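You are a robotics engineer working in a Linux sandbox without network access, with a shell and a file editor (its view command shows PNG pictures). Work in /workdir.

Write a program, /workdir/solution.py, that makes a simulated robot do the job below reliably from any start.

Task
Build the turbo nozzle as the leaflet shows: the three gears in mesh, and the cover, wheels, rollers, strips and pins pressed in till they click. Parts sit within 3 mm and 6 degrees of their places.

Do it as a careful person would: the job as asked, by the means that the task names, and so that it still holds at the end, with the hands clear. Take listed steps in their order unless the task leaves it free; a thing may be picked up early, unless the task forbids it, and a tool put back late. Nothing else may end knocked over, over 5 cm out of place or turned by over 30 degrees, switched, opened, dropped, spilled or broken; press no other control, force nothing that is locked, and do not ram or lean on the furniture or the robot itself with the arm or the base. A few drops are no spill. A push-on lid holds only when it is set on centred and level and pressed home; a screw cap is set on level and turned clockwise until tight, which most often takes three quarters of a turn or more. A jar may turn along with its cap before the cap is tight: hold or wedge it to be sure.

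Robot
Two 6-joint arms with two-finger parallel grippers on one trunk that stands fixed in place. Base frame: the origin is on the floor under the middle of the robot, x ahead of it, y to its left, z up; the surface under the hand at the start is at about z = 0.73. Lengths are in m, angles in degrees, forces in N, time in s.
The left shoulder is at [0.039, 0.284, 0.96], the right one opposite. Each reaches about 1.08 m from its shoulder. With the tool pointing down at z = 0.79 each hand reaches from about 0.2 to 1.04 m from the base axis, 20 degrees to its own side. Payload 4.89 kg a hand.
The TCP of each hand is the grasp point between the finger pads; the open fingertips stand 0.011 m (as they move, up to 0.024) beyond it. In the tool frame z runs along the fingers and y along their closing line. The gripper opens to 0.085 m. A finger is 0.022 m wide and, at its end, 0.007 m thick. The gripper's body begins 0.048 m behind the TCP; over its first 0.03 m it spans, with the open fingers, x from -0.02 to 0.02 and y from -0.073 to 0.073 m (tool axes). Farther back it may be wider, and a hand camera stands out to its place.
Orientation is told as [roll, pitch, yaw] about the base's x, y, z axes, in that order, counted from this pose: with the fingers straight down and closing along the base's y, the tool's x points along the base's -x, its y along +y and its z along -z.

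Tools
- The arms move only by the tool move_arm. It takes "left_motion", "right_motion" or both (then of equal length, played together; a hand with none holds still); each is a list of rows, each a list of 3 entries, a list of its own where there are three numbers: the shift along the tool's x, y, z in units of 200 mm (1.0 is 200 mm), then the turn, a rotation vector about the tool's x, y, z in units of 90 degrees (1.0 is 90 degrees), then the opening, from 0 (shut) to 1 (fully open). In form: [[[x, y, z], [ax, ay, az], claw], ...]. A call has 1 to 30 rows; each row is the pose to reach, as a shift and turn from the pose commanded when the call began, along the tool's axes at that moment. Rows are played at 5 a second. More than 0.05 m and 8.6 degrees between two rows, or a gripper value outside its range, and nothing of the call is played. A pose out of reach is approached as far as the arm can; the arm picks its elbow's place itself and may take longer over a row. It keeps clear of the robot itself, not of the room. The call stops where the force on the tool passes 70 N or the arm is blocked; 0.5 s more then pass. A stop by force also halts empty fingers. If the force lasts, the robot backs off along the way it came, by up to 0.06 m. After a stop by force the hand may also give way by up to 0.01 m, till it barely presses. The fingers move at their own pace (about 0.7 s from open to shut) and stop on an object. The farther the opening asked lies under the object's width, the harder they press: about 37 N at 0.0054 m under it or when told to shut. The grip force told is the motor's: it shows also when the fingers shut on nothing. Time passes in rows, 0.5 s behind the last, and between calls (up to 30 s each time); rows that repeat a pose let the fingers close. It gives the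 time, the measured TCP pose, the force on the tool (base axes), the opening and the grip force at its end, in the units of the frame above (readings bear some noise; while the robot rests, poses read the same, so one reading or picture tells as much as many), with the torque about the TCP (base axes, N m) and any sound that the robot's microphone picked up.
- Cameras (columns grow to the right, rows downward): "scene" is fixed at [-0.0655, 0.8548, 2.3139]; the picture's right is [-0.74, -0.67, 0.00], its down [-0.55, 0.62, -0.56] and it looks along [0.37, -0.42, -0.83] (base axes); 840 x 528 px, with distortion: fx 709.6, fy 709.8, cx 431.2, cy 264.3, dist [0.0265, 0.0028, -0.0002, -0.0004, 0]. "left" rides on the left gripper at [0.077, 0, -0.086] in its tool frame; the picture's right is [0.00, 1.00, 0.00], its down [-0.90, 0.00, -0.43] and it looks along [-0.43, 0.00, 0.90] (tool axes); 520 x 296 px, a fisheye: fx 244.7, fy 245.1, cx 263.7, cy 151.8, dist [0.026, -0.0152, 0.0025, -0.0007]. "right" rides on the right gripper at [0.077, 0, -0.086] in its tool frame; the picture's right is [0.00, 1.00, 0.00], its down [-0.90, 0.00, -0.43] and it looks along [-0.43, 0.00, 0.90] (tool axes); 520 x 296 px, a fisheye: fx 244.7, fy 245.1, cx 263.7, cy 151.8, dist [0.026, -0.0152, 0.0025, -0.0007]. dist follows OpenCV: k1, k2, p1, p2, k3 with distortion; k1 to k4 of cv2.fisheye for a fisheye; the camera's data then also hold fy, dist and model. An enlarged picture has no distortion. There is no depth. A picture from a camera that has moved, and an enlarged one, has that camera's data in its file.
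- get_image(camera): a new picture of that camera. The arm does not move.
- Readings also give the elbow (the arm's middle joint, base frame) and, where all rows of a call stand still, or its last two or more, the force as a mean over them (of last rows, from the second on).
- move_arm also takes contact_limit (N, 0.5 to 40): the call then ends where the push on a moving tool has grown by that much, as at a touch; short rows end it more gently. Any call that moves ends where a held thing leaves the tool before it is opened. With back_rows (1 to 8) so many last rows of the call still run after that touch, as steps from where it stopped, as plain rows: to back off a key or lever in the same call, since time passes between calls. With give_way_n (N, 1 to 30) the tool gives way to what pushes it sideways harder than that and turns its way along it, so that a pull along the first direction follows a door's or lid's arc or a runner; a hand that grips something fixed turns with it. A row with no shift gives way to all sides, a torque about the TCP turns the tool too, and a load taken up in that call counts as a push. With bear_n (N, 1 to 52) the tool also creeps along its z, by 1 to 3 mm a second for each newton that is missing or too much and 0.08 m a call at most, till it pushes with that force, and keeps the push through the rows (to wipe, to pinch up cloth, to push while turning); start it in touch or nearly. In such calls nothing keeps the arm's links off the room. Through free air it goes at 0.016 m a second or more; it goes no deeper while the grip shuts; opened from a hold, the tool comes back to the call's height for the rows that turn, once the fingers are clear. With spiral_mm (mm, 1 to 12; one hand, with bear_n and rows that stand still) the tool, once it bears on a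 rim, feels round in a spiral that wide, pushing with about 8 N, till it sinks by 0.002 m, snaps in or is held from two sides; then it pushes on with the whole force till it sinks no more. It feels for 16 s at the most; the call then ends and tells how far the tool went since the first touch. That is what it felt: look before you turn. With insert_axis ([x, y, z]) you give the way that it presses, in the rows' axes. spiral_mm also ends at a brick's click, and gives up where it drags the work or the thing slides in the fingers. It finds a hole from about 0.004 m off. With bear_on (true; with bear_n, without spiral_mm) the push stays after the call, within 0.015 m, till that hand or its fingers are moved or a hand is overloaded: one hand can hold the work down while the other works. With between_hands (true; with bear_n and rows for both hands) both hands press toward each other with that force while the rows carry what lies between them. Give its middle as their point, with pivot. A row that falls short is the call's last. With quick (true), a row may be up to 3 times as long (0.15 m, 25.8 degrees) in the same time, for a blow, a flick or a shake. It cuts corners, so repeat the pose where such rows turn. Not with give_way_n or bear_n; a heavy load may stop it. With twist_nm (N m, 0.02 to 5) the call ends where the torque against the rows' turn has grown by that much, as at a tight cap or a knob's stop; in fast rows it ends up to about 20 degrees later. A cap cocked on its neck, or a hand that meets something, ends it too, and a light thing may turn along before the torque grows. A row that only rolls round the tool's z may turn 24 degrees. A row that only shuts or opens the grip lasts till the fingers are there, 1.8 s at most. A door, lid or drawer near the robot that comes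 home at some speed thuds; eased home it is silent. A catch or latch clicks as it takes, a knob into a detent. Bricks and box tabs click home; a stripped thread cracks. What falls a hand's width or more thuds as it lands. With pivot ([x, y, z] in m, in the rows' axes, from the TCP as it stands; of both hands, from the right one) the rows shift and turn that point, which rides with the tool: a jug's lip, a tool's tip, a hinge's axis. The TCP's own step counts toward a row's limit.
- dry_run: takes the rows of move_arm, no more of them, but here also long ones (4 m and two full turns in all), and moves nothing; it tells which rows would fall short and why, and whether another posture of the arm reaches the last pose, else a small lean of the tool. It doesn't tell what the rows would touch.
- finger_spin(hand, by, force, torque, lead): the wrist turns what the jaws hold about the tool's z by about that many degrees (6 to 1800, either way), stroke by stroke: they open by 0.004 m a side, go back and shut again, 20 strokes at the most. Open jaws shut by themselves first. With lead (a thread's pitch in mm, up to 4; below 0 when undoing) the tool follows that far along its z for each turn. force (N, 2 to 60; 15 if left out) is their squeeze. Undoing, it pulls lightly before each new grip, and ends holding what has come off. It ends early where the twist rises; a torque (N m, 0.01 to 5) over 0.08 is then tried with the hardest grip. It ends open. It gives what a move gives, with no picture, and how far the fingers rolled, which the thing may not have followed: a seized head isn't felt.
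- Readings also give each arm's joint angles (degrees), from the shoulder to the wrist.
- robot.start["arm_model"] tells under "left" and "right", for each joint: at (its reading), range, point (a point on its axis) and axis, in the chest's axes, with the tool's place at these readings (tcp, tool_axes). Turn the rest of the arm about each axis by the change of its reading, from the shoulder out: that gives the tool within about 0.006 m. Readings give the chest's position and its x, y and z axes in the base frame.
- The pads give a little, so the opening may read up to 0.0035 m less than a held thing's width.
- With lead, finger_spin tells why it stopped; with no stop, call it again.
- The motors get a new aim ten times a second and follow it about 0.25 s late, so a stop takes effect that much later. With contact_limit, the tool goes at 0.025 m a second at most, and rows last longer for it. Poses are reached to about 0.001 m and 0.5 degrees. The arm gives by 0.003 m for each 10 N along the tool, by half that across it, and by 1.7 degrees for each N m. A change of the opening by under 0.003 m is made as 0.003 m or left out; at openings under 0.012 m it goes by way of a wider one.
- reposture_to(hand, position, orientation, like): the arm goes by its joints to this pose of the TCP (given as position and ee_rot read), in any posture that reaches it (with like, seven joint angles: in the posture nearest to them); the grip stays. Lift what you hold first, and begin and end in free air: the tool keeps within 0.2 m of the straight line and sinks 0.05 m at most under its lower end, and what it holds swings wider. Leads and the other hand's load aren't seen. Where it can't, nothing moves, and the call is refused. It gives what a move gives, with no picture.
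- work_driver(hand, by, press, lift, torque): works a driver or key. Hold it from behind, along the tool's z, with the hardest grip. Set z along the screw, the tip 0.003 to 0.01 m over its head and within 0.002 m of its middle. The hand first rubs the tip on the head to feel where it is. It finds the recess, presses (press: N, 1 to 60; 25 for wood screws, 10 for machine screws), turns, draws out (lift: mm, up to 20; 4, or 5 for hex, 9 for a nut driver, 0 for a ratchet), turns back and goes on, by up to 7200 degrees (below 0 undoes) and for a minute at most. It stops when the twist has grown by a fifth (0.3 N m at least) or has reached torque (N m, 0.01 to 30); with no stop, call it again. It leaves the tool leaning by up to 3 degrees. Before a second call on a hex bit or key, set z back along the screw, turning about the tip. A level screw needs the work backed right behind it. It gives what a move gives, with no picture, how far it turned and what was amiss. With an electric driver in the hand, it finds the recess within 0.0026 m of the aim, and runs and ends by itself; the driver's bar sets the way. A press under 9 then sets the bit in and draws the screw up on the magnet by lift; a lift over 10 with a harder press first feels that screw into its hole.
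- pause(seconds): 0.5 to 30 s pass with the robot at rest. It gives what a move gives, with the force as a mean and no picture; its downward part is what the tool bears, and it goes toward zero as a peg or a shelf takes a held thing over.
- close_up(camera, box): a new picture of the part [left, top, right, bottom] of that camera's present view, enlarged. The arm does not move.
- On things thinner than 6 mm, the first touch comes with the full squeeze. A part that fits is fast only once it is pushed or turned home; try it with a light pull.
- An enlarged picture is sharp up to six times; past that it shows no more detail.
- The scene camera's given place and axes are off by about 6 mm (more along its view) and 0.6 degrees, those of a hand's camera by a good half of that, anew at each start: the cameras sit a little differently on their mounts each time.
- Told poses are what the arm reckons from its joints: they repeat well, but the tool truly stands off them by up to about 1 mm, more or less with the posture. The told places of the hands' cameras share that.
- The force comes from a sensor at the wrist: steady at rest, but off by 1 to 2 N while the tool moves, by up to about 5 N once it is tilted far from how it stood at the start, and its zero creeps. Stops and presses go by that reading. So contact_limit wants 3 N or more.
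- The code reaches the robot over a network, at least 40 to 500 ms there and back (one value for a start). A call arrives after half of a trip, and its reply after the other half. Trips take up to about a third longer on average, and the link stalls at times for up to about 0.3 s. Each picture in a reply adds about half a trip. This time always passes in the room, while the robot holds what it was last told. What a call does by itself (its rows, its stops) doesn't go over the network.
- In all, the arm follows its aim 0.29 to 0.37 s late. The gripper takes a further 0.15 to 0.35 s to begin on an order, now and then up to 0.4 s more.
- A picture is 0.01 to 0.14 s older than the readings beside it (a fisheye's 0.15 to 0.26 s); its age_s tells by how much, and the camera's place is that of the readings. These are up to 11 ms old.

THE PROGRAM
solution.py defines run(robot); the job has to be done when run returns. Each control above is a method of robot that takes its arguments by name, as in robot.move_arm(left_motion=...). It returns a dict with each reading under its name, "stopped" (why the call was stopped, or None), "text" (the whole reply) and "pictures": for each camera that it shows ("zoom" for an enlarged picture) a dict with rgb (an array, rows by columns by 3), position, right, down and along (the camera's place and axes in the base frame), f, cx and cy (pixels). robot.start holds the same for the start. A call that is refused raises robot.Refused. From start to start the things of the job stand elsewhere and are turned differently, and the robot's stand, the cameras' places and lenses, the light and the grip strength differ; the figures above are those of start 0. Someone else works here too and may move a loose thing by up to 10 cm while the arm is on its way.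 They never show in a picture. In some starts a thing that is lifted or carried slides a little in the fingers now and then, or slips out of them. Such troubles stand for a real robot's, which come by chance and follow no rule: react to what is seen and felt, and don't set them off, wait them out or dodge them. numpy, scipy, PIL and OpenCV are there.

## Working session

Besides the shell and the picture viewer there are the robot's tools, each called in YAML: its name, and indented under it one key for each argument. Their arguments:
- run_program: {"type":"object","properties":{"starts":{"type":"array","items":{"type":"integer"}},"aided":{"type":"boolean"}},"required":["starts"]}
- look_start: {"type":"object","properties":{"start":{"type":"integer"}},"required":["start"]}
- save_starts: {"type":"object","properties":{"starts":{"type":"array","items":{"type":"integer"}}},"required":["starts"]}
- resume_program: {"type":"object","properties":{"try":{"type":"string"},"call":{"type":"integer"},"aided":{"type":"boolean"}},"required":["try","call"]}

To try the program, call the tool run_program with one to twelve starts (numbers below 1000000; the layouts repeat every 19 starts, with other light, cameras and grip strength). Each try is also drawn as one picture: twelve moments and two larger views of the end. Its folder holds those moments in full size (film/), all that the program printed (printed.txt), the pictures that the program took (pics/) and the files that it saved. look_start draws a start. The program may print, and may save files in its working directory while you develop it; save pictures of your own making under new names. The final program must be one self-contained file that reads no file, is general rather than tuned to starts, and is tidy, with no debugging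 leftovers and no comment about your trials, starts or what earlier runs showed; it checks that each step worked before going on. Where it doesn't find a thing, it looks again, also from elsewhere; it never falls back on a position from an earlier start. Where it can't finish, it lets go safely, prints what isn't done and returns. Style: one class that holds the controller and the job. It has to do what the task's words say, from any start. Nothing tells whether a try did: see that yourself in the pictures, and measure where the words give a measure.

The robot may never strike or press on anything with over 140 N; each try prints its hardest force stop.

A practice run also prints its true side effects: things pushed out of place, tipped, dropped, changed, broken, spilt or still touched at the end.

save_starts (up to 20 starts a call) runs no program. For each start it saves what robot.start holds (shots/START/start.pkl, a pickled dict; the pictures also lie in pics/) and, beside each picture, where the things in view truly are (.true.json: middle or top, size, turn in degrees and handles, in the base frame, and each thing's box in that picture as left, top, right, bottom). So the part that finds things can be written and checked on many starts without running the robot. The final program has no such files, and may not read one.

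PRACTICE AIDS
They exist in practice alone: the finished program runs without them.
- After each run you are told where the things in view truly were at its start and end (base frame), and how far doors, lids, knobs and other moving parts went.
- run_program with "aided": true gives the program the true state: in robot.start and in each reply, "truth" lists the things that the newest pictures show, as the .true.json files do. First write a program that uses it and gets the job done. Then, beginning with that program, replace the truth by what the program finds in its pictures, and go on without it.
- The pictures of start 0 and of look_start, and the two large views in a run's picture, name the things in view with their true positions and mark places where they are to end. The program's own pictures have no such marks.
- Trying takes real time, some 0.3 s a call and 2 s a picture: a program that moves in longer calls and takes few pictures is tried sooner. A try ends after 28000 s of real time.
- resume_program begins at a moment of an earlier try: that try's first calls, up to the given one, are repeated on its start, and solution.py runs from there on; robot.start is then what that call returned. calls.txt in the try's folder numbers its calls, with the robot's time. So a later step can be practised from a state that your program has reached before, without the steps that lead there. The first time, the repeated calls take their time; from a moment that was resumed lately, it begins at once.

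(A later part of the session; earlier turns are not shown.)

```bash
cd /workdir; cat dev/c_vis.py
```

```text
# ---------------------------------------------------------------- matching shapes to pictures

def project(view, points):
    q = (points - view.camera[:3, 3]) @ view.camera[:3, :3]
    return view.f * q[..., :2] / np.maximum(q[..., 2:], 1.0) + view.centre


def sight_lines(view, pixels):
    pixels = np.asarray(pixels, float)
    q = np.concatenate([(pixels - view.centre) / view.f, np.ones(pixels.shape[:-1] + (1,))], -1)
    return q @ view.camera[:3, :3].T


def on_level(view, pixels, height):
    rays = sight_lines(view, pixels)
    return view.camera[:3, 3] + rays * (height - view.camera[2, 3]) / np.minimum(rays[..., 2:], -1e-3)


def in_picture(view, pixels, border=4):
    return np.all((pixels > border) & (pixels < np.array(view.rgb.shape[1::-1]) - 1 - border), -1)


def visible_lines(model, T, view):
    """The contour points of a placed shape that the view can see, in the shape's frame."""
    eye = carry(inverse(T), view.camera[:3, 3])
    points, tangents = contours(model, eye)
    keep = in_picture(view, project(view, carry(T, points)))
    keep &= np.abs(np.sum(tangents * unit(points - eye), 1)) < 0.95
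    points, tangents = points[keep], tangents[keep]
    keep = ~hidden(model, points, eye)
    points, tangents = points[keep], tangents[keep]
    for other, place, margin in view.screens:
        if other is not model:
            back = inverse(place)
            keep = ~hidden(other, carry(back @ T, points), carry(back, view.camera[:3, 3]), margin)
            points, tangents = points[keep], tangents[keep]
    return points, tangents


def drawn_lines(view, T, points, tangents):
    """Where contour points fall in the picture, and the picture's normals of their lines."""
    pixels = project(view, carry(T, points))
    ahead = unit(project(view, carry(T, points + 0.2 * tangents)) - pixels)
    return pixels, np.c_[-ahead[:, 1], ahead[:, 0]]


def edge_offsets(view, pixels, normals, reach):
    """For each point the offset along its normal to the likeliest edge, and how clear that edge is."""
    steps = np.arange(-int(reach) - 3, int(reach) + 4)
    sideways = np.c_[normals[:, 1], -normals[:, 0]]
    line = pixels[:, None] + steps[:, None] * normals[:, None]
    samples = sum(cv2.remap(view.smooth, (line + k * sideways[:, None]).astype(np.float32), None,
                            cv2.INTER_LINEAR, borderMode=cv2.BORDER_REPLICATE) for k in (-3, -1, 1, 3)) / 4
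    slope = np.linalg.norm(samples[:, 2:] - samples[:, :-2], axis=-1) / 2
    left, middle, right = slope[:, :-2], slope[:, 1:-1], slope[:, 2:]
    clear = np.clip(middle / view.grain - 1, 0, None) * (middle >= left) * (middle >= right)
    clear = clear / (clear + 2)
    best = np.argmax(clear * np.exp(-0.7 * (steps[2:-2] / reach) ** 2), 1)
    left, middle, right, clear = (a[np.arange(len(best)), best] for a in (left, middle, right, clear))
    return steps[2:-2][best] + np.clip(0.5 * (right - left) / (2 * middle - left - right + 1e-6), -0.5, 0.5), clear


def pixel_motion(view, T, points, normals):
    """How far each contour point moves along its normal for a step of the pose, in pixels."""
    world = carry(T, points)
    q = (world - view.camera[:3, 3]) @ view.camera[:3, :3]
    gain = view.f / q[:, 2:] * np.c_[normals, -np.sum(normals * q[:, :2], 1) / q[:, 2]] @ view.camera[:3, :3].T
    return np.c_[gain, np.radians(np.cross(world - T[:3, 3], gain))]


def refine(model, T, views, reaches, slack=(10, 10, 10, 20, 20, 20), anchor=None):
    """Pull a placed shape onto the edges in the views. Reaches are search widths in mm, coarse to fine;
    slack tells how far (mm, degrees) the pose is likely to lie from the anchor."""
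    anchor = T if anchor is None else anchor
    prior = belief(slack) if np.ndim(slack) == 1 else slack
    weight, matched, total = prior, 0.0, 0
    for reach in reaches:
        seen = [(view, *visible_lines(model, T, view)) for view in views]
        seen = [item for item in seen if len(item[1]) > 3]
        for _ in range(2):
            rows, matched, total = [], 0.0, 0
            for view, points, tangents in seen:
                scale = view.f / np.linalg.norm(carry(T, points.mean(0)) - view.camera[:3, 3])
                width = max(reach * scale, 2.0)
                pixels, normals = drawn_lines(view, T, points, tangents)
                offsets, clear = edge_offsets(view, pixels, normals, width)
                rows.append(np.c_[pixel_motion(view, T, points, normals) / width, offsets / width,
                                  clear * min(width, 4.0) ** 2 / 2])
                matched += np.sum(clear * np.exp(-0.5 * (offsets / max(0.3 * scale, 1.2)) ** 2))
                total += len(points)
            if not rows:
                break
            rows = np.vstack(rows)
            motion, offsets, clear = rows[:, :6], rows[:, 6], rows[:, 7]
            step = np.zeros(6)
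            for spread in (0.7, 0.4, 0.3):
                trust = clear / (1 + ((offsets - motion @ step) / spread) ** 2) ** 2
                weight = (motion.T * trust) @ motion + prior
                step = np.linalg.solve(weight, (motion.T * trust) @ offsets + prior @ difference(T, anchor))
            T = nudged(T, step)
    return Record(T=T, weight=weight - prior, matched=matched, total=total, share=matched / max(total, 1))


def edge_maps(view, blur):
    """How clearly an edge of each of eight directions passes near each pixel."""
    blur = round(blur * 2) / 2
    if blur not in view.maps:
        dx, dy = (cv2.Sobel(view.smooth, cv2.CV_32F, *d, scale=0.125) for d in ((1, 0), (0, 1)))
        xx, yy, xy = (np.einsum('ijk,ijk->ij', a, b) for a, b in ((dx, dx), (dy, dy), (dx, dy)))
        xx, yy, xy = (cv2.GaussianBlur(a, (0, 0), 1.0) for a in (xx, yy, xy))
        strength = np.sqrt(np.hypot(xx - yy, 2 * xy))
        clear = np.clip(strength / view.grain - 1, 0, None)
        clear = clear / (clear + 2) * (strength > 0.8 * cv2.dilate(strength, np.ones((3, 3))))
        heading = np.arctan2(2 * xy, xx - yy)
        size = 2 * int(blur / 2) + 1
        maps = [cv2.dilate(clear * np.maximum(np.cos(heading - k * np.pi / 4), 0) ** 3, np.ones((size, size)))
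                for k in range(8)]
        view.maps[blur] = np.stack([cv2.GaussianBlur(m.astype(np.float32), (0, 0), blur / 2) for m in maps])
    return view.maps[blur]


def slide_scores(view, pixels, normals, shifts, blur):
    """The edge support of drawn lines for each of some shifts in the picture."""
    maps = edge_maps(view, blur)
    bins = np.rint(np.arctan2(normals[:, 1], normals[:, 0]) * 8 / np.pi).astype(int) % 8
    height, width = maps.shape[1:]
    columns = np.clip(np.rint(pixels[:, 0]).astype(int) + shifts[:, :1], 0, width - 1)
    rows = np.clip(np.rint(pixels[:, 1]).astype(int) + shifts[:, 1:], 0, height - 1)
    return maps.ravel()[(bins * height + rows) * width + columns].sum(1)


def square_of_shifts(reach, step):
    ticks = np.rint(np.arange(-np.ceil(reach / step), np.ceil(reach / step) + 1) * step).astype(int)
    return np.stack(np.meshgrid(ticks, ticks), -1).reshape(-1, 2)


def slide(model, T, view, reach):
    """The placed shape, moved across the view by up to reach mm to where it meets the most edges."""
    points, tangents = visible_lines(model, T, view)
    if len(points) < 4:
        return T
    every = 1 + len(points) // 700
    depth = (carry(T, points.mean(0)) - view.camera[:3, 3]) @ view.camera[:3, 2]
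    step = max(1.0, reach * view.f / depth / 14)
    shifts = square_of_shifts(reach * view.f / depth, step)
    scores = slide_scores(view, *drawn_lines(view, T, points[::every], tangents[::every]), shifts, max(2.0, step))
    return shift(view.camera[:3, :2] @ shifts[np.argmax(scores)] * depth / view.f) @ T


def relocate(model, T, views, prior, reaches, turns=()):
    """Match a shape that should be at a pose but may have shifted by up to the longest of some reaches, or turned."""
    view, tried, fits = views[-1], [], []

    def attempt(starts):
        for start in starts:
            if all(np.abs(difference(start, other)).max() > 0.7 for other in tried):
                fit = refine(model, start, views, (1.3, 0.8, 0.5, 0.4), prior, T)
                step = difference(T, fit.T)
                fit.merit = fit.share - 0.02 * np.log1p(step @ prior @ step)
                tried.extend([start, fit.T])
                fits.append(fit)
        return max(fits, key=lambda fit: fit.merit)

    attempt([T] + [slide(model, T, view, reach) for reach in reaches])
    best = attempt([slide(model, nudged(T, np.r_[0, 0, 0, angles]), view, reaches[-1]) for angles in turns])
    return attempt([shift(offset * axis) @ best.T for axis in view.camera[:3, :2].T for offset in (-1.6, 1.6, -3.2, 3.2)])


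def belief(slack, axes=np.eye(3)):
    """A prior for a pose that is likely off by so many mm along, and degrees about, some axes."""
    axes = np.kron(np.eye(2), axes)
    return axes @ np.diag(1 / np.square(slack)) @ axes.T


def make_view(rgb, f, centre, camera, screens=()):
    smooth = cv2.GaussianBlur(np.sqrt(rgb.astype(np.float32) + 4) * 24, (0, 0), 0.9)
    grain = np.percentile(np.linalg.norm(smooth[::3, 2::3][:, :150] - smooth[::3, 0::3][:, :150], axis=-1), 30)
    return Record(rgb=rgb, smooth=smooth, grain=max(0.7, 0.9 * grain), f=f, centre=np.array(centre, float),
                  camera=camera, screens=list(screens), maps={})


def camera_offset(views):
    """From pictures of the fingertips, in the tool's frame: the pose in which the pads appear, and how well they fit."""
    ticks = np.arange(-11, 11.1, 0.6, dtype=np.float32)
    offsets = np.stack(np.meshgrid(ticks, ticks, ticks), -1).reshape(-1, 3)
    pads = [shape(pad_solids(view.opening), 1.0) for view in views]
    view = views[len(views) // 2]
    points, tangents = (a[::4] for a in visible_lines(pads[len(views) // 2], np.eye(4), view))
    normals = drawn_lines(view, np.eye(4), points, tangents)[1]
    bins = np.rint(np.arctan2(normals[:, 1], normals[:, 0]) * 8 / np.pi).astype(int) % 8
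    scores = 0
    for point, direction in zip(points, bins):
        pixels = np.clip(np.rint(project(view, point + offsets)).astype(int), 0, np.array(view.rgb.shape[1::-1]) - 1)
        scores = scores + edge_maps(view, 2.5)[direction, pixels[:, 1], pixels[:, 0]]
    T = shift(offsets[np.argmax(scores)])
    fits = [refine(pad, T, [view], (0.6, 0.4, 0.3, 0.3), (5, 5, 5, 0.4, 0.4, 0.4)) for pad, view in zip(pads, views)]
    weight = np.diag([0, 0, 0, 1, 1, 1]) / 0.3 ** 2 + sum(fit.weight for fit in fits)
    pull = sum(fit.weight @ difference(T, fit.T) for fit in fits)
    return nudged(T, np.linalg.solve(weight + 1e-6 * np.eye(6), pull)), min(fit.share for fit in fits)
```

```bash
cd /workdir; cat dev/b_parts.py
```

```text
def flat_hold(axis, width, u, v, middle=0.0, where=None, cost=0.0):
    """A way to hold a part: the jaws close along an axis and touch it within the ranges u and v of the other two."""
    u, v = (a.ravel() for a in np.meshgrid(*(np.linspace(low, high, int(high - low) + 1) for low, high in (u, v))))
    keep = np.ones(len(u), bool) if where is None else where(u, v)
    return Record(axis=axis, width=width, cost=cost, contact=along(axis, middle, u[keep], v[keep]))


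def rim_hold(radius, low, high):
    return flat_hold(0, 2 * radius, (low, high), (0, 0))


def face_hold(width, radius):
    return flat_hold(1, width, (-radius, radius), (-radius, radius), where=lambda u, v: np.hypot(u, v) < radius)


def end_hold(length, middle=0.0):
    return flat_hold(1, length, (-1, 1), (-1, 1), middle, cost=4.0)


def part_kinds():
    """For each kind of part: its shape, its paints, the ways it may lie, its symmetries, its places in the
    housing, the ways to hold it and the ways to set it down, the handiest first."""
    flat_ways = [np.eye(3), spin(X, 90), spin(Y, 90), spin(X, 180)]
    round_ways = [np.eye(3), spin(X, 90), spin(X, 65)]
    half_turn = [np.eye(3), spin(Z, 180)]

    def kind(name, solids, paints, rests, twins, places, holds, stands, turned=False, clicks=False, entered=2.5, fringe=0.0,
             step=1.5):
        model = shape(solids, step)
        low, high = model.corners.min(0), model.corners.max(0)
        return Record(name=name, model=model, paints=paints, rests=rests, twins=twins, places=places, holds=holds,
                      stands=stands, turned=turned, clicks=clicks, entered=entered, fringe=fringe, middle=(low + high) / 2,
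                      radius=np.linalg.norm(high - low) / 2)

    sole = [box((-28, -25), (-110, 110), (-12.6, 9.7))]
    for s in (-1, 1):
        sole += [box((s * 15, s * 28), (-110, 110), (9.7, 12.7)), box((-15, 15), (s * 88, s * 110), (9.7, 12.7)),
                 box((-25, 25), (s * 107, s * 110), (-12.6, 9.7)), box((25, 28), (s * 55, s * 110), (-12.6, 9.7)),
                 lathe(2, [(-12.6, 12.5), (-8.7, 12.5)], (0, s * 122), bores=[(-8.7, 7)]),
                 box((s * 17.5, s * 25.5), (-40, 40), (12.7, 13.3))]
    cover = [box((-26, 26), (-50, 50), (13.5, 16.4)), box((23.1, 26), (-50, 50), (-16.4, 13.5))]
    cover += [box((-26, 23.1), (s * 47.1, s * 50), (-16.4, 13.5)) for s in (-1, 1)]
    upright = [np.eye(3)]
    return [
        kind('bearing block', fork(0, 0, 13, 4.4, 1, 17, 13, -17, 1.4), ['white'], flat_ways, half_turn,
             [shift(0, s * 97, 20) for s in (1, -1)],
             [flat_hold(0, 26, (-6.5, 6.5), (-17, 17)),
              flat_hold(1, 13, (-13, 13), (-17, 17), where=lambda u, v: (np.abs(u) > 4.4) | (v < 1))], flat_ways[:3]),
        kind('idler gear', [disc(12.4, -4, 4), rod(3, -9.5, 9.5)], ['white'], round_ways + [spin(X, 45)], half_turn,
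             [shift(30.6, -34, 25)], [rim_hold(12.7, -4, 4), face_hold(8, 12), end_hold(19)], upright, turned=True, step=1.2),
        kind('turbine', [disc(20, -15.6, 15.6), rod(3.5, -30, 23), disc(7.3, -38, -30)], ['yellow'],
             [spin(X, angle) for angle in (0, 20, 65, -60, -90)], upright, [shift(52.1, -0.3, 25)],
             [rim_hold(20, -15, 15), face_hold(31.2, 19)], upright, turned=True),
        kind('brush roll', [disc(12.2, -86.4, 86.4), disc(8, -90, 90), rod(4, -103, 103), disc(16.4, -38, -30)],
             ['orange'], upright, upright, [shift(0, 0, 25)], [rim_hold(15, -16, 16)], upright, turned=True, fringe=2.5,
             step=2),
        kind('cover', cover, ['glass'], flat_ways + [spin(Y, -90)], upright, [shift(54.6, 0, 32.9)],
             [flat_hold(0, 52, (-16, 16), (13.5, 16.4))], upright + [spin(Y, 90)], clicks=True, entered=8.5, step=1.8),
        kind('roller', [rod(9, -10, 10, 1.2), rod(2.5, -15.5, 15.5)], ['blue'], round_ways[:2] + [spin(X, 50)], half_turn,
             [shift(-39, s * 80, 34.6) for s in (1, -1)], [rim_hold(9, -8.8, 8.8), end_hold(31)], upright,
             turned=True, clicks=True, entered=6.0, step=1.2),
        kind('bristle strip', [box((-5.6, 5.6), (-35, 35), (-10, 10)), box((-3, 3), (-32.8, 32.8), (10, 24))], ['black'],
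             upright + [spin(Y, angle) for angle in (90, 65, 115)] + [spin(X, s * 18) @ spin(Y, 90) for s in (1, -1)],
             half_turn, [shift(36, s * 92, 21) for s in (1, -1)],
             [flat_hold(0, 11.6, (-20, 20), (-10, 10)), flat_hold(1, 70, (-5.6, 5.6), (-10, 10), cost=2.0)],
             upright + [spin(Y, 90)], clicks=True, entered=5.0, step=1.2),
        kind('wheel', [rod(19, -6, 6, 1.5, bores=[(-6, 13), (6, 13)]), rod(3, -11.5, 11.5)], ['black', 'grey'],
             round_ways, half_turn, [shift(70.1, s * 88, 27) for s in (1, -1)],
             [rim_hold(19, -4.5, 4.5), face_hold(12, 17.5), end_hold(23)], upright, turned=True, clicks=True,
             entered=6.0),
        kind('sole', sole, ['red', 'black', 'grey', 'white'], upright, upright, [shift(0, 0, 29.3)],
             [flat_hold(0, 13, (-16, 16), (9.7, 12.7), middle=-21.5), flat_hold(0, 56, (-16, 16), (9.7, 12.7))],
             upright, step=2),
        kind('lock pin', [lathe(1, [(-9, 8.8), (7.5, 8.8), (9, 7.4)]), lathe(1, [(-23, 1.6), (-21.1, 2.9), (-9, 2.9)])],
             ['red'], [spin(X, angle) for angle in (0, 90, -90, 22, -25)], upright,
             [pose(spin(X, 90), (0, s * 122, 29.9)) for s in (1, -1)], [rim_hold(8.8, -9, 7.5), end_hold(32, -7)], upright,
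             turned=True, clicks=True, entered=11.5, step=1.2),
    ]


KINDS = {kind.name: kind for kind in part_kinds()}
HOUSING, HOLDERS = shape(housing_solids() + fence_solids()), screen(holder_solids())
```

```bash
cd /workdir; cat dev/f_plan.py; grep -n "def inspect" -A28 dev/g_ctl.py
```

```text
# ---------------------------------------------------------------- planning grips (housing's frame)

CELL, MAP_REACH, TALLEST = 0.5, 190, 52.0
MARGINS, MARGIN_COSTS = (0.6, 1.3, 2.5, 4.5), (np.inf, 5.0, 1.8, 0.6, 0.0)
HOVER, RELEASE_GAP = 32.0, 4.0


def relief(placed, middle):
    """Height maps of the scene around a spot, one for each margin; placed lists (solids, pose, growth)."""
    corner = middle[:2] - MAP_REACH
    ticks = np.arange(0, 2 * MAP_REACH, CELL)
    grid = np.stack(np.meshgrid(corner[0] + ticks, corner[1] + ticks, indexing='ij'), -1).astype(np.float32)
    top = level_at(grid).astype(np.float32)
    for solids, T, growth in placed:
        for solid in solids:
            spots = carry(T, solid.corners)[:, :2] - corner
            low, high = np.clip([(spots.min(0) - growth) / CELL, (spots.max(0) + growth) / CELL + 2], 0, len(ticks)).astype(int)
            window = np.s_[low[0]:high[0], low[1]:high[1]]
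            normals = solid.normals @ T[:3, :3].T
            rise = np.where(np.abs(normals[:, 2]) < 1e-4, 1e-4, normals[:, 2])
            heights = (solid.offsets + growth + normals @ T[:3, 3] - grid[window] @ normals[:, :2].T) / rise
            roof, floor = heights[..., rise > 0].min(-1), heights[..., rise < 0].max(-1)
            top[window] = np.where(roof >= floor, np.maximum(top[window], roof), top[window])
    maps = []
    for margin in MARGINS:
        size = 2 * int(round(margin / CELL)) + 1
        level = cv2.dilate(top, cv2.getStructuringElement(cv2.MORPH_ELLIPSE, (size, size))) + min(margin, 0.5 * margin + 0.7)
        maps.append(np.pad(level, 1, constant_values=TALLEST))
    return Record(corner=corner - 1.5 * CELL, maps=np.stack(maps).reshape(len(MARGINS), -1), size=len(ticks) + 2)


def skin(solids, spacing):
    """Points spread over the surfaces of some solids."""
    points = []
    for solid in solids:
        for a, b, c in solid.corners[ConvexHull(solid.corners).simplices]:
            count = int(max(np.linalg.norm(b - a), np.linalg.norm(c - a), np.linalg.norm(c - b)) / spacing) + 1
            u, v = (w.reshape(-1, 1) / count for w in np.triu_indices(count + 1))
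            points.append(a + v * (b - a) + u * (c - b))
    points = np.vstack([solid.corners for solid in solids] + points)
    return points[np.sort(np.unique(np.floor(points / spacing), axis=0, return_index=True)[1])]


@lru_cache(maxsize=None)
def hand_points(opening):
    """Points on the gripper: those near the fingertips, and the rest."""
    linkage, tip = linkage_solids(opening), fingertip(opening)
    fingers = np.vstack([skin(pad_solids(opening)[2:], 2.5), skin([linkage[0], linkage[2]], 4.0)])
    pads = np.vstack([solid.corners for solid in pad_solids(opening)])
    near = np.vstack([pads, fingers[fingers[:, 2] > tip - 14]])
    far = np.vstack([fingers[fingers[:, 2] <= tip - 14][::2], skin([linkage[1], linkage[3]], 10), skin(linkage[4:7], 12),
                     skin(linkage[7:], 45)])
    return near.astype(np.float32), far.astype(np.float32)


@lru_cache(maxsize=None)
def hand_corners(opening):
    corners = np.vstack([solid.corners for solid in pad_solids(opening) + linkage_solids(opening)])
    return corners[ConvexHull(corners).vertices]


def placed_points(poses, points):
    return points @ poses[..., :3, :3].swapaxes(-1, -2).astype(np.float32) + poses[..., None, :3, 3].astype(np.float32)


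def margins_kept(ground, poses, points):
    """For each tool pose, how many of the margins the points keep from the scene."""
    world = placed_points(poses, points)
    cells = np.clip(((world[..., :2] - ground.corner) / CELL).astype(np.int32), 0, ground.size - 1)
    cells = cells[..., 0] * ground.size + cells[..., 1]
    return sum((world[..., 2] > level[cells]).all(-1).astype(int) for level in ground.maps)


def room_to_spare(arm, poses, leaflet, opening=40):
    """How far, at tool poses, the arm stays from the end of its reach, the leaflet, the walls and the table."""
    stance = posture(arm, arm.frame @ poses)
    links = carry(inverse(arm.frame), stance.links)
    hand = placed_points(poses, hand_points(opening)[1][::4])
    gaps = [stance.spare, links[..., 2].min(-1) - 125]
    for points, margin in ((links, 70), (hand, 8)):
        nearest = np.minimum(depth_outside(leaflet, points), np.minimum(BACK_WALL - points[..., 0], points[..., 1] - SIDE_WALL))
        gaps.append(nearest.min(-1) - margin)
    return np.min(gaps, 0)


@lru_cache(maxsize=None)
def grips_for(name):
    """All tool poses (in the part's frame) that hold a kind of part, with their widths and how poor each is."""
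    kind = KINDS[name]
    body = skin(kind.model.solids, 2.0)
    poses, widths, costs = [], [], []
    for hold in kind.holds:
        closing, middle = np.eye(3)[hold.axis], hold.contact.mean(0)
        wider = body[np.abs((body - middle) @ closing) > hold.width / 2 + 0.4]
        wider = wider[np.abs((wider - middle) @ closing) < hold.width / 2 + 14]
        for angle in [0] if kind.turned and hold.axis == 1 else np.arange(0, 360, 7.5):
            ahead = spin(closing, angle) @ -Z
            across = np.cross(closing, ahead)
            first = np.min((hold.contact - middle) @ ahead)
            for depth in first + np.array([3.5, 4.5, 5.5, 6.5, 8, 10, 12, 15, 19]):
                for offset in (0, -3, 3, -6, 6, -9, 9):
                    tip = middle + depth * ahead + offset * across
                    inside = [pad_margin((tip - points) @ ahead, (points - tip) @ across) for points in (hold.contact, wider)]
                    bite, touching = inside[0].max(), hold.contact[inside[0] > 0.5]
                    palm = body[((tip - body) @ ahead > 55) & (np.abs((body - tip) @ across) < 22)]
                    if bite < 2.5 or np.any(inside[1] > -1.2) or len(palm):
                        continue
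                    spread = np.sqrt(touching.var(0).sum())
                    cost = 0.25 * max(6 - bite, 0) ** 2 + 0.6 * max(4.5 - spread, 0) + (offset / 9) ** 2
                    for s in (1, -1):
                        poses.append(pose(np.c_[s * across, s * closing, ahead], tip - fingertip(hold.width) * ahead))
                        widths.append(hold.width)
                        costs.append(cost + hold.cost)
    return Record(poses=np.array(poses), widths=np.array(widths), costs=np.array(costs))


def pad_margin(behind, sideways):
    """How far points lie inside the outline of a pad, given their distances behind its tip and beside its middle."""
    edge = 11 - np.abs(sideways)
    return np.minimum(np.minimum(behind, edge), (behind + edge - 3) / np.sqrt(2))


def levelled(kind, T):
    """A turned part's pose, rolled about its axis so that its x lies level."""
    if not kind.turned:
        return T
    level = unit(np.cross(T[:3, 1], Z)) if abs(T[2, 1]) < 0.999 else unit(np.cross(T[:3, 1], np.cross(X, T[:3, 1])))
    return pose(np.c_[level, T[:3, 1], np.cross(level, T[:3, 1])], T[:3, 3])


def look_alikes(kind, T):
    """All poses in which the part fills the same room as in pose T."""
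    rolls = np.arange(0, 360, 7.5) if kind.turned else [0]
    return np.array([levelled(kind, T) @ pose(twin @ spin(Y, roll)) for twin in kind.twins for roll in rolls])


def rolled_like(kind, T, other):
    """A turned part's pose, rolled about its axis to come nearest to another pose."""
    return T @ turn(Y, rotvec(inverse(T) @ other)[1]) if kind.turned else T


def lean_costs(tools, weight):
    """A cost for tool poses that lean, most of all when one finger lies over the other."""
    tilt, slope = np.degrees(np.arccos(np.clip(-tools[..., 2, 2], -1, 1))), np.degrees(np.arcsin(np.abs(tools[..., 2, 1]).clip(0, 1)))
    return np.where((tilt < 62) & (slope < 42), weight * (tilt / 30) ** 2 + (slope / 14) ** 2, np.inf)


def stance_costs(arm, site, tools, width):
    """The costs of tool poses at a site where the jaws close on or let go of a width, and the opening for each."""
    best, openings = np.full(len(tools), np.inf), np.zeros(len(tools))
    corners = placed_points(tools, hand_corners(round(width)))
    live = np.flatnonzero(corners[..., 2].min(-1) > TABLE_LEVEL + 0.5)
    kept = margins_kept(site.ground, tools[live], hand_points(round(width))[0])
    live, kept = live[kept > 0], kept[kept > 0]
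    spare = np.minimum(*(room_to_spare(arm, tools[live] @ shift(0, 0, -back), site.leaflet) for back in (0, HOVER + 20)))
    live, kept, spare = live[spare > 0], kept[spare > 0], spare[spare > 0]
    stance = posture(arm, arm.frame @ tools[live])
    extra = (stance.angles[:, 3] / 170) ** 2 + np.maximum(1 - spare / 25, 0)
    for failed in site.failed:
        alike = np.abs(np.sum(tools[live, :3, 1:3] * failed[:3, 1:3], 1)).min(-1) > np.cos(np.radians(12))
        extra = extra + 4 * (alike & (np.linalg.norm(tools[live, :3, 3] - failed[:3, 3], axis=1) < 14))
    for gap, gap_cost in site.gaps:
        opening = round(min(width + gap, FULL_OPENING))
        near, far = (margins_kept(site.ground, tools[live], points) for points in hand_points(opening))
        costs = np.take(MARGIN_COSTS, np.minimum(np.minimum(kept, near), np.take((0, 0, 1, 2, 4), far))) + gap_cost + extra
        better = costs < best[live]
        best[live[better]], openings[live[better]] = costs[better], opening
    return best, openings


def clear_at(arm, site, tool, width):
    """Whether the hand fits at a site in a pose that was not planned; the fingertips may just graze."""
    tools = np.array([shift(offset) @ tool for offset in 1.2 * np.array([Z, Z + X, Z - X, Z + Y, Z - Y])])
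    return np.isfinite(stance_costs(arm, site, tools, width)[0] + lean_costs(tools, 0.0)).any()


def plan_transfer(arm, kind, source, target, ceiling=40.0):
    """The best grip that takes a part from one site to another: its cost, its width and, for both sites, the
    part's pose, the tool's pose and the opening. None if there is no such grip."""
    grips = grips_for(kind.name)
    sites = (target, source)
    leans = []
    for site in sites:
        rows = np.einsum('sj,gjk->gsk', site.poses[:, 2, :3], grips.poses[:, :3, :3])
        leans.append(lean_costs(np.broadcast_to(rows[..., None, :], rows.shape[:2] + (3, 3)), site.weight) + site.costs)
    bounds = grips.costs + leans[0].min(1) + leans[1].min(1)
    order = np.argsort(bounds, kind='stable')
    best = None
    for start in range(0, len(order), 60):
        chunk = order[start:start + 60]
        chunk = chunk[bounds[chunk] < ceiling - 0.3]
        for width in np.unique(grips.widths[chunk]):
            batch, totals, ends = chunk[grips.widths[chunk] == width], bounds.copy(), []
            for site, lean in zip(sites, leans):
                extra = lean[batch] - lean[batch].min(1, keepdims=True)
                rows, columns = np.nonzero(extra < np.minimum(ceiling - totals[batch], 6)[:, None])
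                costs, openings = np.full(extra.shape, np.inf), np.zeros(extra.shape)
                costs[rows, columns], openings[rows, columns] = \
                    stance_costs(arm, site, site.poses[columns] @ grips.poses[batch[rows]], width)
                chosen = np.argmin(costs + extra, 1)
                totals[batch] += (costs + extra)[np.arange(len(batch)), chosen]
                ends.append((site.poses[chosen], openings[np.arange(len(batch)), chosen]))
            i = np.argmin(totals[batch])
            if totals[batch[i]] < ceiling:
                ceiling, grip = totals[batch[i]], grips.poses[batch[i]]
                put, take = (Record(part=parts[i], tool=parts[i] @ grip, opening=openings[i]) for parts, openings in ends)
                best = Record(arm=arm, cost=ceiling, grip=grip, width=width, take=take, put=put)
    return best


def site_of(poses, placed, leaflet, taking, costs=0.0, failed=()):
    """Where a part lies or is to lie, with the scene around it and the tool poses that did not work there."""
    gaps = ((12, 0.0), (8, 0.5), (5, 1.5)) if taking else ((7, 0.0), (RELEASE_GAP, 0.5))
    return Record(poses=poses, ground=relief(placed, poses[0, :3, 3]), leaflet=leaflet, gaps=gaps, costs=costs,
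                  weight=1.0 if taking else 1.3, failed=failed)


def free_spots(placed, leaflet, near, side):
    """Roomy spots on the board or the table for setting a part down, the best first."""
    spots = np.stack(np.meshgrid(np.arange(-190.0, 200, 10), side * np.arange(-40.0, 500 if side > 0 else 380, 10), [0.0]), -1).reshape(-1, 3)
    room = np.abs(depth_outside(box(BOARD_X, BOARD_Y, (-200, 200)), spots)) + 12
    room = np.minimum(room, depth_outside(leaflet, spots) - 30)
    for solids, T, _ in placed:
        outlines = [solid.corners for solid in solids] if len(solids) < 100 else [np.vstack([s.corners for s in solids])]
        for corners in outlines:
            low, high = (end(carry(T, corners)[:, :2], 0) for end in (np.min, np.max))
            room = np.minimum(room, np.linalg.norm(np.maximum(np.maximum(low - spots[:, :2], spots[:, :2] - high), 0), axis=1))
    merit = np.minimum(room, 75) - 0.06 * np.linalg.norm(spots[:, :2] - near[:2], axis=1) - 12 * ~on_board(spots)
    chosen = []
    for spot in spots[np.argsort(-merit)][:400]:
        if len(chosen) < 3 and all(np.linalg.norm(spot - other) > 70 for other in chosen):
            chosen.append(spot)
    return chosen


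def set_down_site(kind, spot, placed, leaflet):
    """The ways to leave a part at a spot; those from which it is easily built in cost least."""
    poses, costs = [], []
    for rank, stand in enumerate(kind.stands):
        for yaw in range(-180, 180, 30):
            for roll in (0, 180) if kind.turned else (0,):
                poses.append(resting_pose(kind, spin(Z, yaw) @ stand @ spin(Y, roll), spot))
                costs.append(10 * rank + 0.4 * abs(np.sin(np.radians(yaw))))
    return site_of(np.array(poses), placed, leaflet, False, np.array(costs))
268:    def inspect(self, arm, thing):
269-        """Look closely from two sides where a part is thought to be; what is truly there takes its place in the list."""
270-        kind, middle = thing.kind, carry(thing.T, thing.kind.middle)
271-        distance = 200 + 1.2 * max(0, kind.radius - 30)
272-        views = self.look(arm, middle, distance, max(60, kind.radius + 25), (12, 22, 32), (-0.27 * distance, 0.27 * distance))
273-        self.forget(thing)
274-        if not views:
275-            return None
276-        views = [self.painted(arm, view, in_housing(middle)) for view in views]
277-        found = self.recognise(thing, views)
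278-        self.log('inspect', kind.name, '->', found.kind.name, found.T[:3, 3], found.T[2, :3], found.score, found.share, found.paint, found.gap, 'pic', self.n)  #dbg
279-        self.log_fit(views[0], [(found.kind.model, found.T)], 'inspect')  #dbg
280-        if found.score < LIKELY:
281-            return None
282-        for other in [other for other in self.in_the_way() if not other.close and gap_between(other, found) < 30]:
283-            if all(in_picture(view, project(view, carry(other.T, other.kind.middle)), 40) for view in views):
284-                beside = self.recognise(other, views)
285-                self.log('   beside', other.kind.name, '->', beside.kind.name, beside.T[:3, 3], beside.score)  #dbg
286-                if beside.score > LIKELY + 0.15 and not overlap(beside, found):
287-                    self.forget(other)
288-                    self.note([beside])
289-        self.note([found])
290-        return found
291-
292-    @staticmethod
293-    def recognise(thing, views):
294-        kind, pixel = thing.kind, project(views[0], carry(thing.T, thing.kind.middle))
295-        found = identify(kind, views, pixel, 12 + kind.radius / 6)
296-        if found.score < SURE and kind.name in RIVALS:
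```

```bash
cd /workdir; cat dev/e_find.py; sed -n '/def housing_solids/,$p' dev/b_models.py
```

```text
# ---------------------------------------------------------------- finding parts by their paint
# A paint is a range of log(red / green) and log(blue / green), both counted from the board's grey,
# and a range of log brightness counted from the bare surface nearby.

PAINTS = {'red': ((0.62, 9), (-0.35, 0.3), (-9, 9)), 'orange': ((0.42, 0.8), (-9, -0.38), (-9, 9)),
          'yellow': ((0.0, 0.36), (-9, -0.7), (-9, 9)), 'blue': ((-9, -0.32), (0.38, 9), (-9, 9)),
          'glass': ((-0.45, -0.16), (0.05, 0.34), (-0.6, 9)), 'black': ((-0.11, 0.06), (-0.02, 0.17), (-9, -0.62)),
          'grey': ((-0.11, -0.01), (0.05, 0.16), (-0.62, 9)), 'white': ((-0.08, 0.07), (-0.09, 0.07), (0.1, 9))}
WOOD = np.array([0.17, -0.29, -0.15])
SHRINK = 2
SURE, LIKELY = 0.95, 0.62


def tints(view):
    """Log red / green, log blue / green and log green of a picture, at reduced size."""
    small = cv2.resize(view.rgb.astype(np.float32), None, fx=1 / SHRINK, fy=1 / SHRINK, interpolation=cv2.INTER_AREA)
    red, green, blue = cv2.split(np.log(cv2.GaussianBlur(small, (0, 0), 0.8) + 1))
    return np.dstack([red - green, blue - green, green])


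def small_pixels(view):
    rows, columns = np.indices(np.array(view.rgb.shape[:2]) // SHRINK)
    return (np.dstack([columns, rows]) + 0.5) * SHRINK - 0.5


def on_board(points, margin=0.0):
    return (points[..., 0] > BOARD_X[0] - margin) & (points[..., 0] < BOARD_X[1] + margin) & \
        (np.abs(points[..., 1]) < BOARD_Y[1] + margin)


def in_housing(point):
    return -55 < point[0] < 97 and abs(point[1]) < 139


def level_at(points):
    return np.where(on_board(points), BOARD_LEVEL, TABLE_LEVEL)


def pixels_per_mm(view, point):
    return view.f / max((point - view.camera[:3, 3]) @ view.camera[:3, 2], 1.0)


def stencil(view, solids, T, corner=(0, 0), cell=SHRINK, size=None):
    """The area that placed solids cover in the view, on a grid of cells that starts at a corner."""
    mask = np.zeros(np.array(view.rgb.shape[:2]) // SHRINK if size is None else size[::-1], np.uint8)
    for solid in solids:
        pixels = np.clip((project(view, carry(T, solid.corners)) - corner + 0.5) / cell - 0.5, -4000, 4000)
        cv2.fillConvexPoly(mask, cv2.convexHull(np.rint(pixels * 8).astype(np.int32)), 1, cv2.LINE_8, 3)
    return mask


def grown(mask, cells):
    return cv2.dilate(mask.astype(np.uint8), cv2.getStructuringElement(cv2.MORPH_ELLIPSE, (2 * int(cells) + 1,) * 2))


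def backdrop(light, bare, size):
    """The brightness of a bare surface around each pixel, leaving out what stands out from it."""
    small = [cv2.resize(a.astype(np.float32), None, fx=0.25, fy=0.25, interpolation=cv2.INTER_NEAREST) for a in (light, bare)]
    level = usual = np.median(light[bare]) if bare.mean() > 0.01 else np.percentile(light, 80)
    for spread in (0.3, 0.12, 0.08):
        weight = small[1] / (1 + ((small[0] - level) / spread) ** 4)
        total, count = (cv2.GaussianBlur(a, (0, 0), size / 4) for a in (weight * small[0], weight))
        level = (total + 0.003 * usual) / (count + 0.003)
    return cv2.resize(level, light.shape[::-1])


def paint_view(view, grey, blocked):
    """Add to a view a mask for each paint; blocked marks the pixels that show known things."""
    tint = tints(view) - np.r_[grey, 0].astype(np.float32)
    pixels = small_pixels(view)
    scale = pixels_per_mm(view, on_level(view, np.array(view.rgb.shape[1::-1]) / 2, 0)) / SHRINK
    over_board = on_board(on_level(view, pixels, BOARD_LEVEL), 1.5)
    over_table = ~over_board & ~on_board(on_level(view, pixels, TABLE_LEVEL), 1.5)
    board = (np.abs(tint[..., :2]).max(-1) < 0.06) & over_board & ~blocked
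    wood = (np.abs(tint[..., :2] - WOOD[:2]).max(-1) < 0.1) & over_table & ~blocked
    tint[..., 2] -= np.where(over_board, backdrop(tint[..., 2], board, 16 * scale),
                             backdrop(tint[..., 2], wood, 16 * scale) - WOOD[2])
    view.paints = {name: cv2.inRange(tint, *(tuple(float(v) for v in ends) for ends in zip(*ranges))) > 0
                   for name, ranges in PAINTS.items()}
    plain = over_table & (np.abs(tint[..., :2] + (0, 0.02)).max(-1) < 0.1)
    view.paints['white'] = (view.paints['white'] & over_board) | (plain & (tint[..., 2] > -0.55))
    view.paints['black'] |= plain & (tint[..., 2] < -0.3)
    view.blocked, view.scale = blocked, scale
    return view


def paint_of(view, kind):
    return np.any([view.paints[name] for name in kind.paints], 0) & ~view.blocked


def paint_scores(view, kind, T, shifts):
    """For each shift in the picture: the painted share of the part's area less that of a band around it."""
    cell = max(1.0, kind.radius ** 0.5 / 2.6 * pixels_per_mm(view, T[:3, 3]))
    pixels = project(view, carry(T, kind.model.corners))
    corner = pixels.min(0) - 3 * cell
    size = np.minimum((pixels.max(0) - corner) / cell + 4, 200).astype(int)
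    inside = stencil(view, kind.model.solids, T, corner, cell, size)
    if kind.name not in view.maps:
        seen = np.pad(np.dstack([paint_of(view, kind), ~view.blocked]).astype(np.float32), ((1, 1), (1, 1), (0, 0)))
        view.maps[kind.name] = seen
    seen, shares = view.maps[kind.name], []
    for mask in (inside, grown(inside, 2) - inside):
        spots = (np.argwhere(mask)[:, ::-1] + 0.5) * cell + corner - 0.5
        spots = spots[::1 + len(spots) // 150]
        columns, rows = (np.clip(((spots[:, i] + shifts[:, i:i + 1] + 0.5) // SHRINK).astype(int) + 1, 0,
                                 seen.shape[1 - i] - 1) for i in (0, 1))
        painted, counted = seen.reshape(-1, 2)[rows * seen.shape[1] + columns].sum(1).T
        shares.append(painted / np.maximum(counted, 0.6 * len(spots) + 1e-6))
    return shares[0] - shares[1]


def resting_pose(kind, R, spot):
    """The part, turned by R, standing on the surface under a spot."""
    T = pose(R, spot - R @ kind.middle)
    corners = carry(T, kind.model.corners)
    return shift(0, 0, np.max(level_at(corners) - corners[:, 2])) @ T


def guesses(view, kind, pixel, reach, rotations, count):
    """The best few poses for a part that shows within reach (mm) of a pixel."""
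    found = []
    for R in rotations:
        T = resting_pose(kind, R, on_level(view, pixel, 5.0))
        T = resting_pose(kind, R, on_level(view, pixel, carry(T, kind.middle)[2]))
        scale = pixels_per_mm(view, T[:3, 3])
        step = max(1.0, kind.radius ** 0.5 / 3 * scale)
        shifts = square_of_shifts(reach * scale, max(2 * step, reach * scale / 6))
        best = shifts[np.argmax(paint_scores(view, kind, T, shifts))]
        shifts = best + square_of_shifts(max(3 * step, reach * scale / 6), step)
        scores = 0.6 * paint_scores(view, kind, T, shifts)
        points, tangents = visible_lines(kind.model, T, view)
        if len(points) > 8:
            every = 1 + len(points) // 120
            pixels, normals = drawn_lines(view, T, points[::every], tangents[::every])
            scores += slide_scores(view, pixels, normals, shifts, max(2.0, min(1.5 * step, 8.0))) / len(pixels)
        middle = carry(T, kind.middle)
        moved = on_level(view, project(view, middle) + shifts[np.argmax(scores)], middle[2])
        found.append((scores.max(), shift(moved - middle) @ T))
    chosen = []
    for _, T in sorted(found, key=lambda item: -item[0]):
        if len(chosen) < count and all(apart(kind, T, other)[1] > 22 for other in chosen):
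            chosen.append(T)
    return chosen


def apart(kind, A, B):
    """The distance and the least angle between two poses of a part."""
    turns = [A[:3, :3] @ twin for twin in kind.twins]
    if kind.turned:
        angle = min(angle_between(R[:, 1], B[:3, 1]) for R in turns)
    else:
        angle = min(np.degrees(np.arccos(np.clip((np.sum(R * B[:3, :3]) - 1) / 2, -1, 1))) for R in turns)
    return np.linalg.norm(A[:3, 3] - B[:3, 3]), angle


@lru_cache(maxsize=None)
def resting_rotations(name):
    kind = KINDS[name]
    rotations = []
    for rest in kind.rests:
        for yaw in np.arange(0, 360, 6 if kind.radius > 80 else 10 if kind.radius > 35 else 15):
            T = pose(spin(Z, yaw) @ rest)
            if all(apart(kind, T, other)[1] > 5.5 for other in rotations):
                rotations.append(T)
    return [T[:3, :3] for T in rotations]


def deepened(kind, T, views):
    """The pose moved along the first view's line of sight to where the last view agrees best."""
    points, tangents = visible_lines(kind.model, T, views[-1])
    if len(views) < 2 or len(points) < 8:
        return T
    ray = unit(T[:3, 3] - views[0].camera[:3, 3])
    steps = np.arange(-24, 14.1, 1.5)
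    shifts = project(views[-1], T[:3, 3] + steps[:, None] * ray) - project(views[-1], T[:3, 3])
    shifts = np.rint(shifts).astype(int)
    pixels, normals = drawn_lines(views[-1], T, points, tangents)
    scores = slide_scores(views[-1], pixels, normals, shifts, 5.0) / len(points)
    scores += 0.6 * paint_scores(views[-1], kind, T, shifts) - 0.003 * np.abs(steps)
    return shift(steps[np.argmax(scores)] * ray) @ T


def rated(kind, fit, views):
    """A finding with a score that tells how well its edges and its paint show."""
    still = np.zeros((1, 2), int)
    shown = np.mean([in_picture(view, project(view, carry(fit.T, kind.model.corners))).mean() for view in views])
    paint = np.mean([paint_scores(view, kind, fit.T, still)[0] for view in views])
    corners = carry(fit.T, kind.model.corners)
    gap = np.min(corners[:, 2] - np.where(on_board(corners, -2), BOARD_LEVEL, TABLE_LEVEL))
    score = fit.share * (0.7 + 0.3 * shown) + 0.5 * paint - max(0.45 - paint, 0) - 0.04 * max(-gap - 2, 0)
    return Record(kind=kind, T=fit.T, score=score, share=fit.share, paint=paint, gap=gap, close=len(views) > 1)


def fitted(kind, T, views):
    coarse = kind.radius ** 0.5 / 1.6
    slack = (8, 8, 8, 20, 20, 20) if len(views) > 1 else (8, 8, 1.5, 6, 6, 20)
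    return rated(kind, refine(kind.model, T, views, (coarse, 0.65 * coarse, 1.2, 0.7), slack), views)


def best_of(findings):
    return max(findings, key=lambda thing: thing.score)


def identify(kind, views, pixel, reach):
    """The best pose for a part of a kind near a pixel of the first view."""
    starts = guesses(views[0], kind, pixel, reach, resting_rotations(kind.name), 5 if len(views) > 1 else 2)
    if len(views) == 1:
        return best_of(fitted(kind, T, views) for T in starts)
    best = best_of(fitted(kind, T, views) for T in starts[:2] + [deepened(kind, T, views) for T in starts])
    lean = min(15.0, 500 / kind.radius)
    starts = [nudged(best.T, np.r_[0, 0, 0, lean * axis]) for axis in (X, -X, Y, -Y, 0 * Z)]
    return best_of([best] + [fitted(kind, T, views) for T in starts])


def blobs(view, kind, free):
    """The pixels around which the kind's main paint gathers, the densest first."""
    size = kind.radius / 2.5
    density = cv2.GaussianBlur((view.paints[kind.paints[0]] & free).astype(np.float32), (0, 0), size * view.scale)
    span = 2 * int(size * view.scale) + 1
    peaks = np.argwhere((density >= cv2.dilate(density, np.ones((span, span)))) & (density > 1.3 / size))
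    return [(peak[::-1] + 0.5) * SHRINK - 0.5 for peak in sorted(peaks, key=lambda peak: -density[tuple(peak)])[:5]]


def footprint(thing):
    return cv2.convexHull(carry(thing.T, thing.kind.model.corners)[:, :2].astype(np.float32))


def gap_between(first, second):
    """How far two findings lie apart, as seen from above."""
    outlines = [footprint(first), footprint(second)]
    return min(-cv2.pointPolygonTest(outline, corner.tolist(), True)
               for outline, other in (outlines, outlines[::-1]) for corner in other[:, 0])


def overlap(first, second):
    """Whether two findings claim the same room, as seen from above."""
    outlines = [footprint(first), footprint(second)]
    shared = cv2.intersectConvexConvex(*outlines)[0]
    return shared > 0.45 * min(cv2.contourArea(outline) for outline in outlines)


def search(view, kinds):
    """All parts of some kinds that show in a view."""
    found, free = [], ~view.blocked
    for kind in sorted(kinds, key=lambda kind: (kind.paints[0] in ('black', 'white'), -kind.radius)):
        for pixel in blobs(view, kind, free):
            thing = identify(kind, [view], pixel, 6 + kind.radius / 4)
            if thing.score > LIKELY and thing.paint > 0.25:
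                found.append(thing)
            if thing.score > SURE:
                free = free & (grown(stencil(view, kind.model.solids, thing.T), 2) == 0)
    return found


def leaflet_end(view, grey, side):
    """How far the leaflet reaches to one side, or None if its end doesn't show."""
    ys = side * np.arange(100.0, 330, 3)
    points = np.stack([along(1, ys, LEAFLET_FOOT + LEAFLET_SLOPE * h, TABLE_LEVEL + h) for h in (12, 30, 50, 70)])
    pixels = project(view, points)
    tint = cv2.remap(tints(view), ((pixels + 0.5) / SHRINK - 0.5).astype(np.float32), None, cv2.INTER_LINEAR)
    votes = np.where(tint[..., 1] - grey[1] > 0.6 * WOOD[1], 1, -1) * in_picture(view, pixels)
    tally = np.cumsum(votes.sum(0))
    end = np.argmax(tally)
    return ys[end] if min(tally[end], tally[end] - tally[-1]) > 10 else None


def dark_tray(view, blocked, height):
    """Rough poses for the housing: the largest dark patch in a view from above."""
    light = tints(view)[..., 2]
    dark = (light < np.percentile(light[~blocked], 70) - 0.6) & ~blocked
    dark = cv2.morphologyEx(dark.astype(np.uint8), cv2.MORPH_CLOSE, np.ones((5, 5)))
    dark = cv2.morphologyEx(dark, cv2.MORPH_OPEN, np.ones((21, 21)))
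    count, labels, stats, _ = cv2.connectedComponentsWithStats(dark)
    if count < 2:
        return []
    spots = on_level(view, small_pixels(view)[labels == 1 + np.argmax(stats[1:, 4])], height + 10)[:, :2]
    middle, (length, width), yaw = cv2.minAreaRect(spots.astype(np.float32))
    yaw = (yaw + 90 * (length > width) + 90) % 180 - 90
    return [pose(spin(Z, yaw + off), (*middle, height)) @ shift(-21, 0, 0) for off in (0, -4, 4, -8, 8)]
def housing_solids():
    solids = [box((-52, 94), (-136, 136), (0, 3)), box((-52, -49), (-136, 136), (3, 16.7)),
              box((91, 94), (-136, 136), (3, 16.7)), box((-28, -25), (-110, 110), (3, 16.7)),
              box((74.2, 81.1), (-50, 50), (3, 16.5)), box((74.2, 76.8), (-46.6, 46.6), (16.5, 22.3)),
              lathe(0, [(81.8, 17.4), (134, 17.4)], (0, 23.1)), lathe(0, [(134, 18.3), (148.4, 18.3)], (0, 23.1))]
    for s in (-1, 1):
        solids += [box((-49, 91), (s * 133, s * 136), (3, 16.7)), lathe(2, [(3, 11), (16.7, 11)], (0, s * 122)),
                   lathe(2, [(16.7, 6.6), (20.7, 6.6)], (0, s * 122), bores=[(20.7, 3.2)]),
                   box((25.6, 74.2), (s * 43.1, s * 50), (3, 16.5)), box((32.2, 74.2), (s * 44, s * 46.6), (16.5, 22.3)),
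                   box((25.6, 28.8), (s * 46.6, s * 50), (16.5, 21.4)),
                   box((29.6, 42.4), (s * 56.7, s * 127.3), (3, 11))]
        solids += pocket(0, s * 97, 13.3, 6.8, 15) + pocket(36, s * 92, 6.4, 35.3, 17)
        solids += fork(30.6, -34 + s * 7, 7.3, 3.3, 22, 29.5) + fork(52.1, -0.4 + s * 19.4, 7.8, 3.8, 21.5, 29.8)
        for k in (-1, 1):
            solids += fork(-39, s * 80 + k * 13, 6.3, 2.8, 32, 39) + fork(70.1, s * 88 + k * 9, 7.3, 3.3, 24, 31.4)
    return solids


TABLE_LEVEL, BOARD_LEVEL, BOARD_X, BOARD_Y = -13.0, -1.0, (-76, 222), (-400, 400)
LEAFLET_FOOT, LEAFLET_SLOPE, LEAFLET_TOP, LEAFLET_WIDTH = 242, 0.5, 255, 420
BACK_WALL, SIDE_WALL = 440, -700


def leaflet_solid(ends):
    ridge = LEAFLET_FOOT + LEAFLET_SLOPE * (LEAFLET_TOP - TABLE_LEVEL)
    return prism(1, [(LEAFLET_FOOT - 3, TABLE_LEVEL), (BACK_WALL, TABLE_LEVEL), (ridge, LEAFLET_TOP), (ridge - 12, LEAFLET_TOP)],
                 ends[0] - 4, ends[1] + 4)


def fence_solids():
    """The wooden fences that keep the housing on its spot."""
    sides = [(x, (s * 55, s * 110)) for x in ((-64.3, -52.3), (94.3, 106.3)) for s in (-1, 1)]
    sides += [((-5.5, 64), (s * 136.3, s * 148.3)) for s in (-1, 1)]
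    return [box(x, y, (BOARD_LEVEL, 7.6)) for x, y in sides]


def holder_solids():
    """The wooden holders for parts on the board."""
    solids = []
    for s in (-1, 1):
        solids += [lathe(2, [(0, 11), (15, 11)], (64 + s * 35, -335))]
        solids += fork(179, 270 + s * 97, 9, 4.4, 15, 25, 6, 0) + fork(99, 215 + s * 19.4, 7.8, 3.8, 18.5, 27, base=0)
        solids += fork(99, 305 + s * 7, 7.3, 3.3, 12, 19.5, base=0)
        for y in (-200, -270):
            solids += fork(29, y + s * 13, 6.8, 2.8, 9.5, 16.5, base=0) + fork(99, y + s * 9, 7.3, 3.3, 18, 25.5, base=0)
    return solids
```

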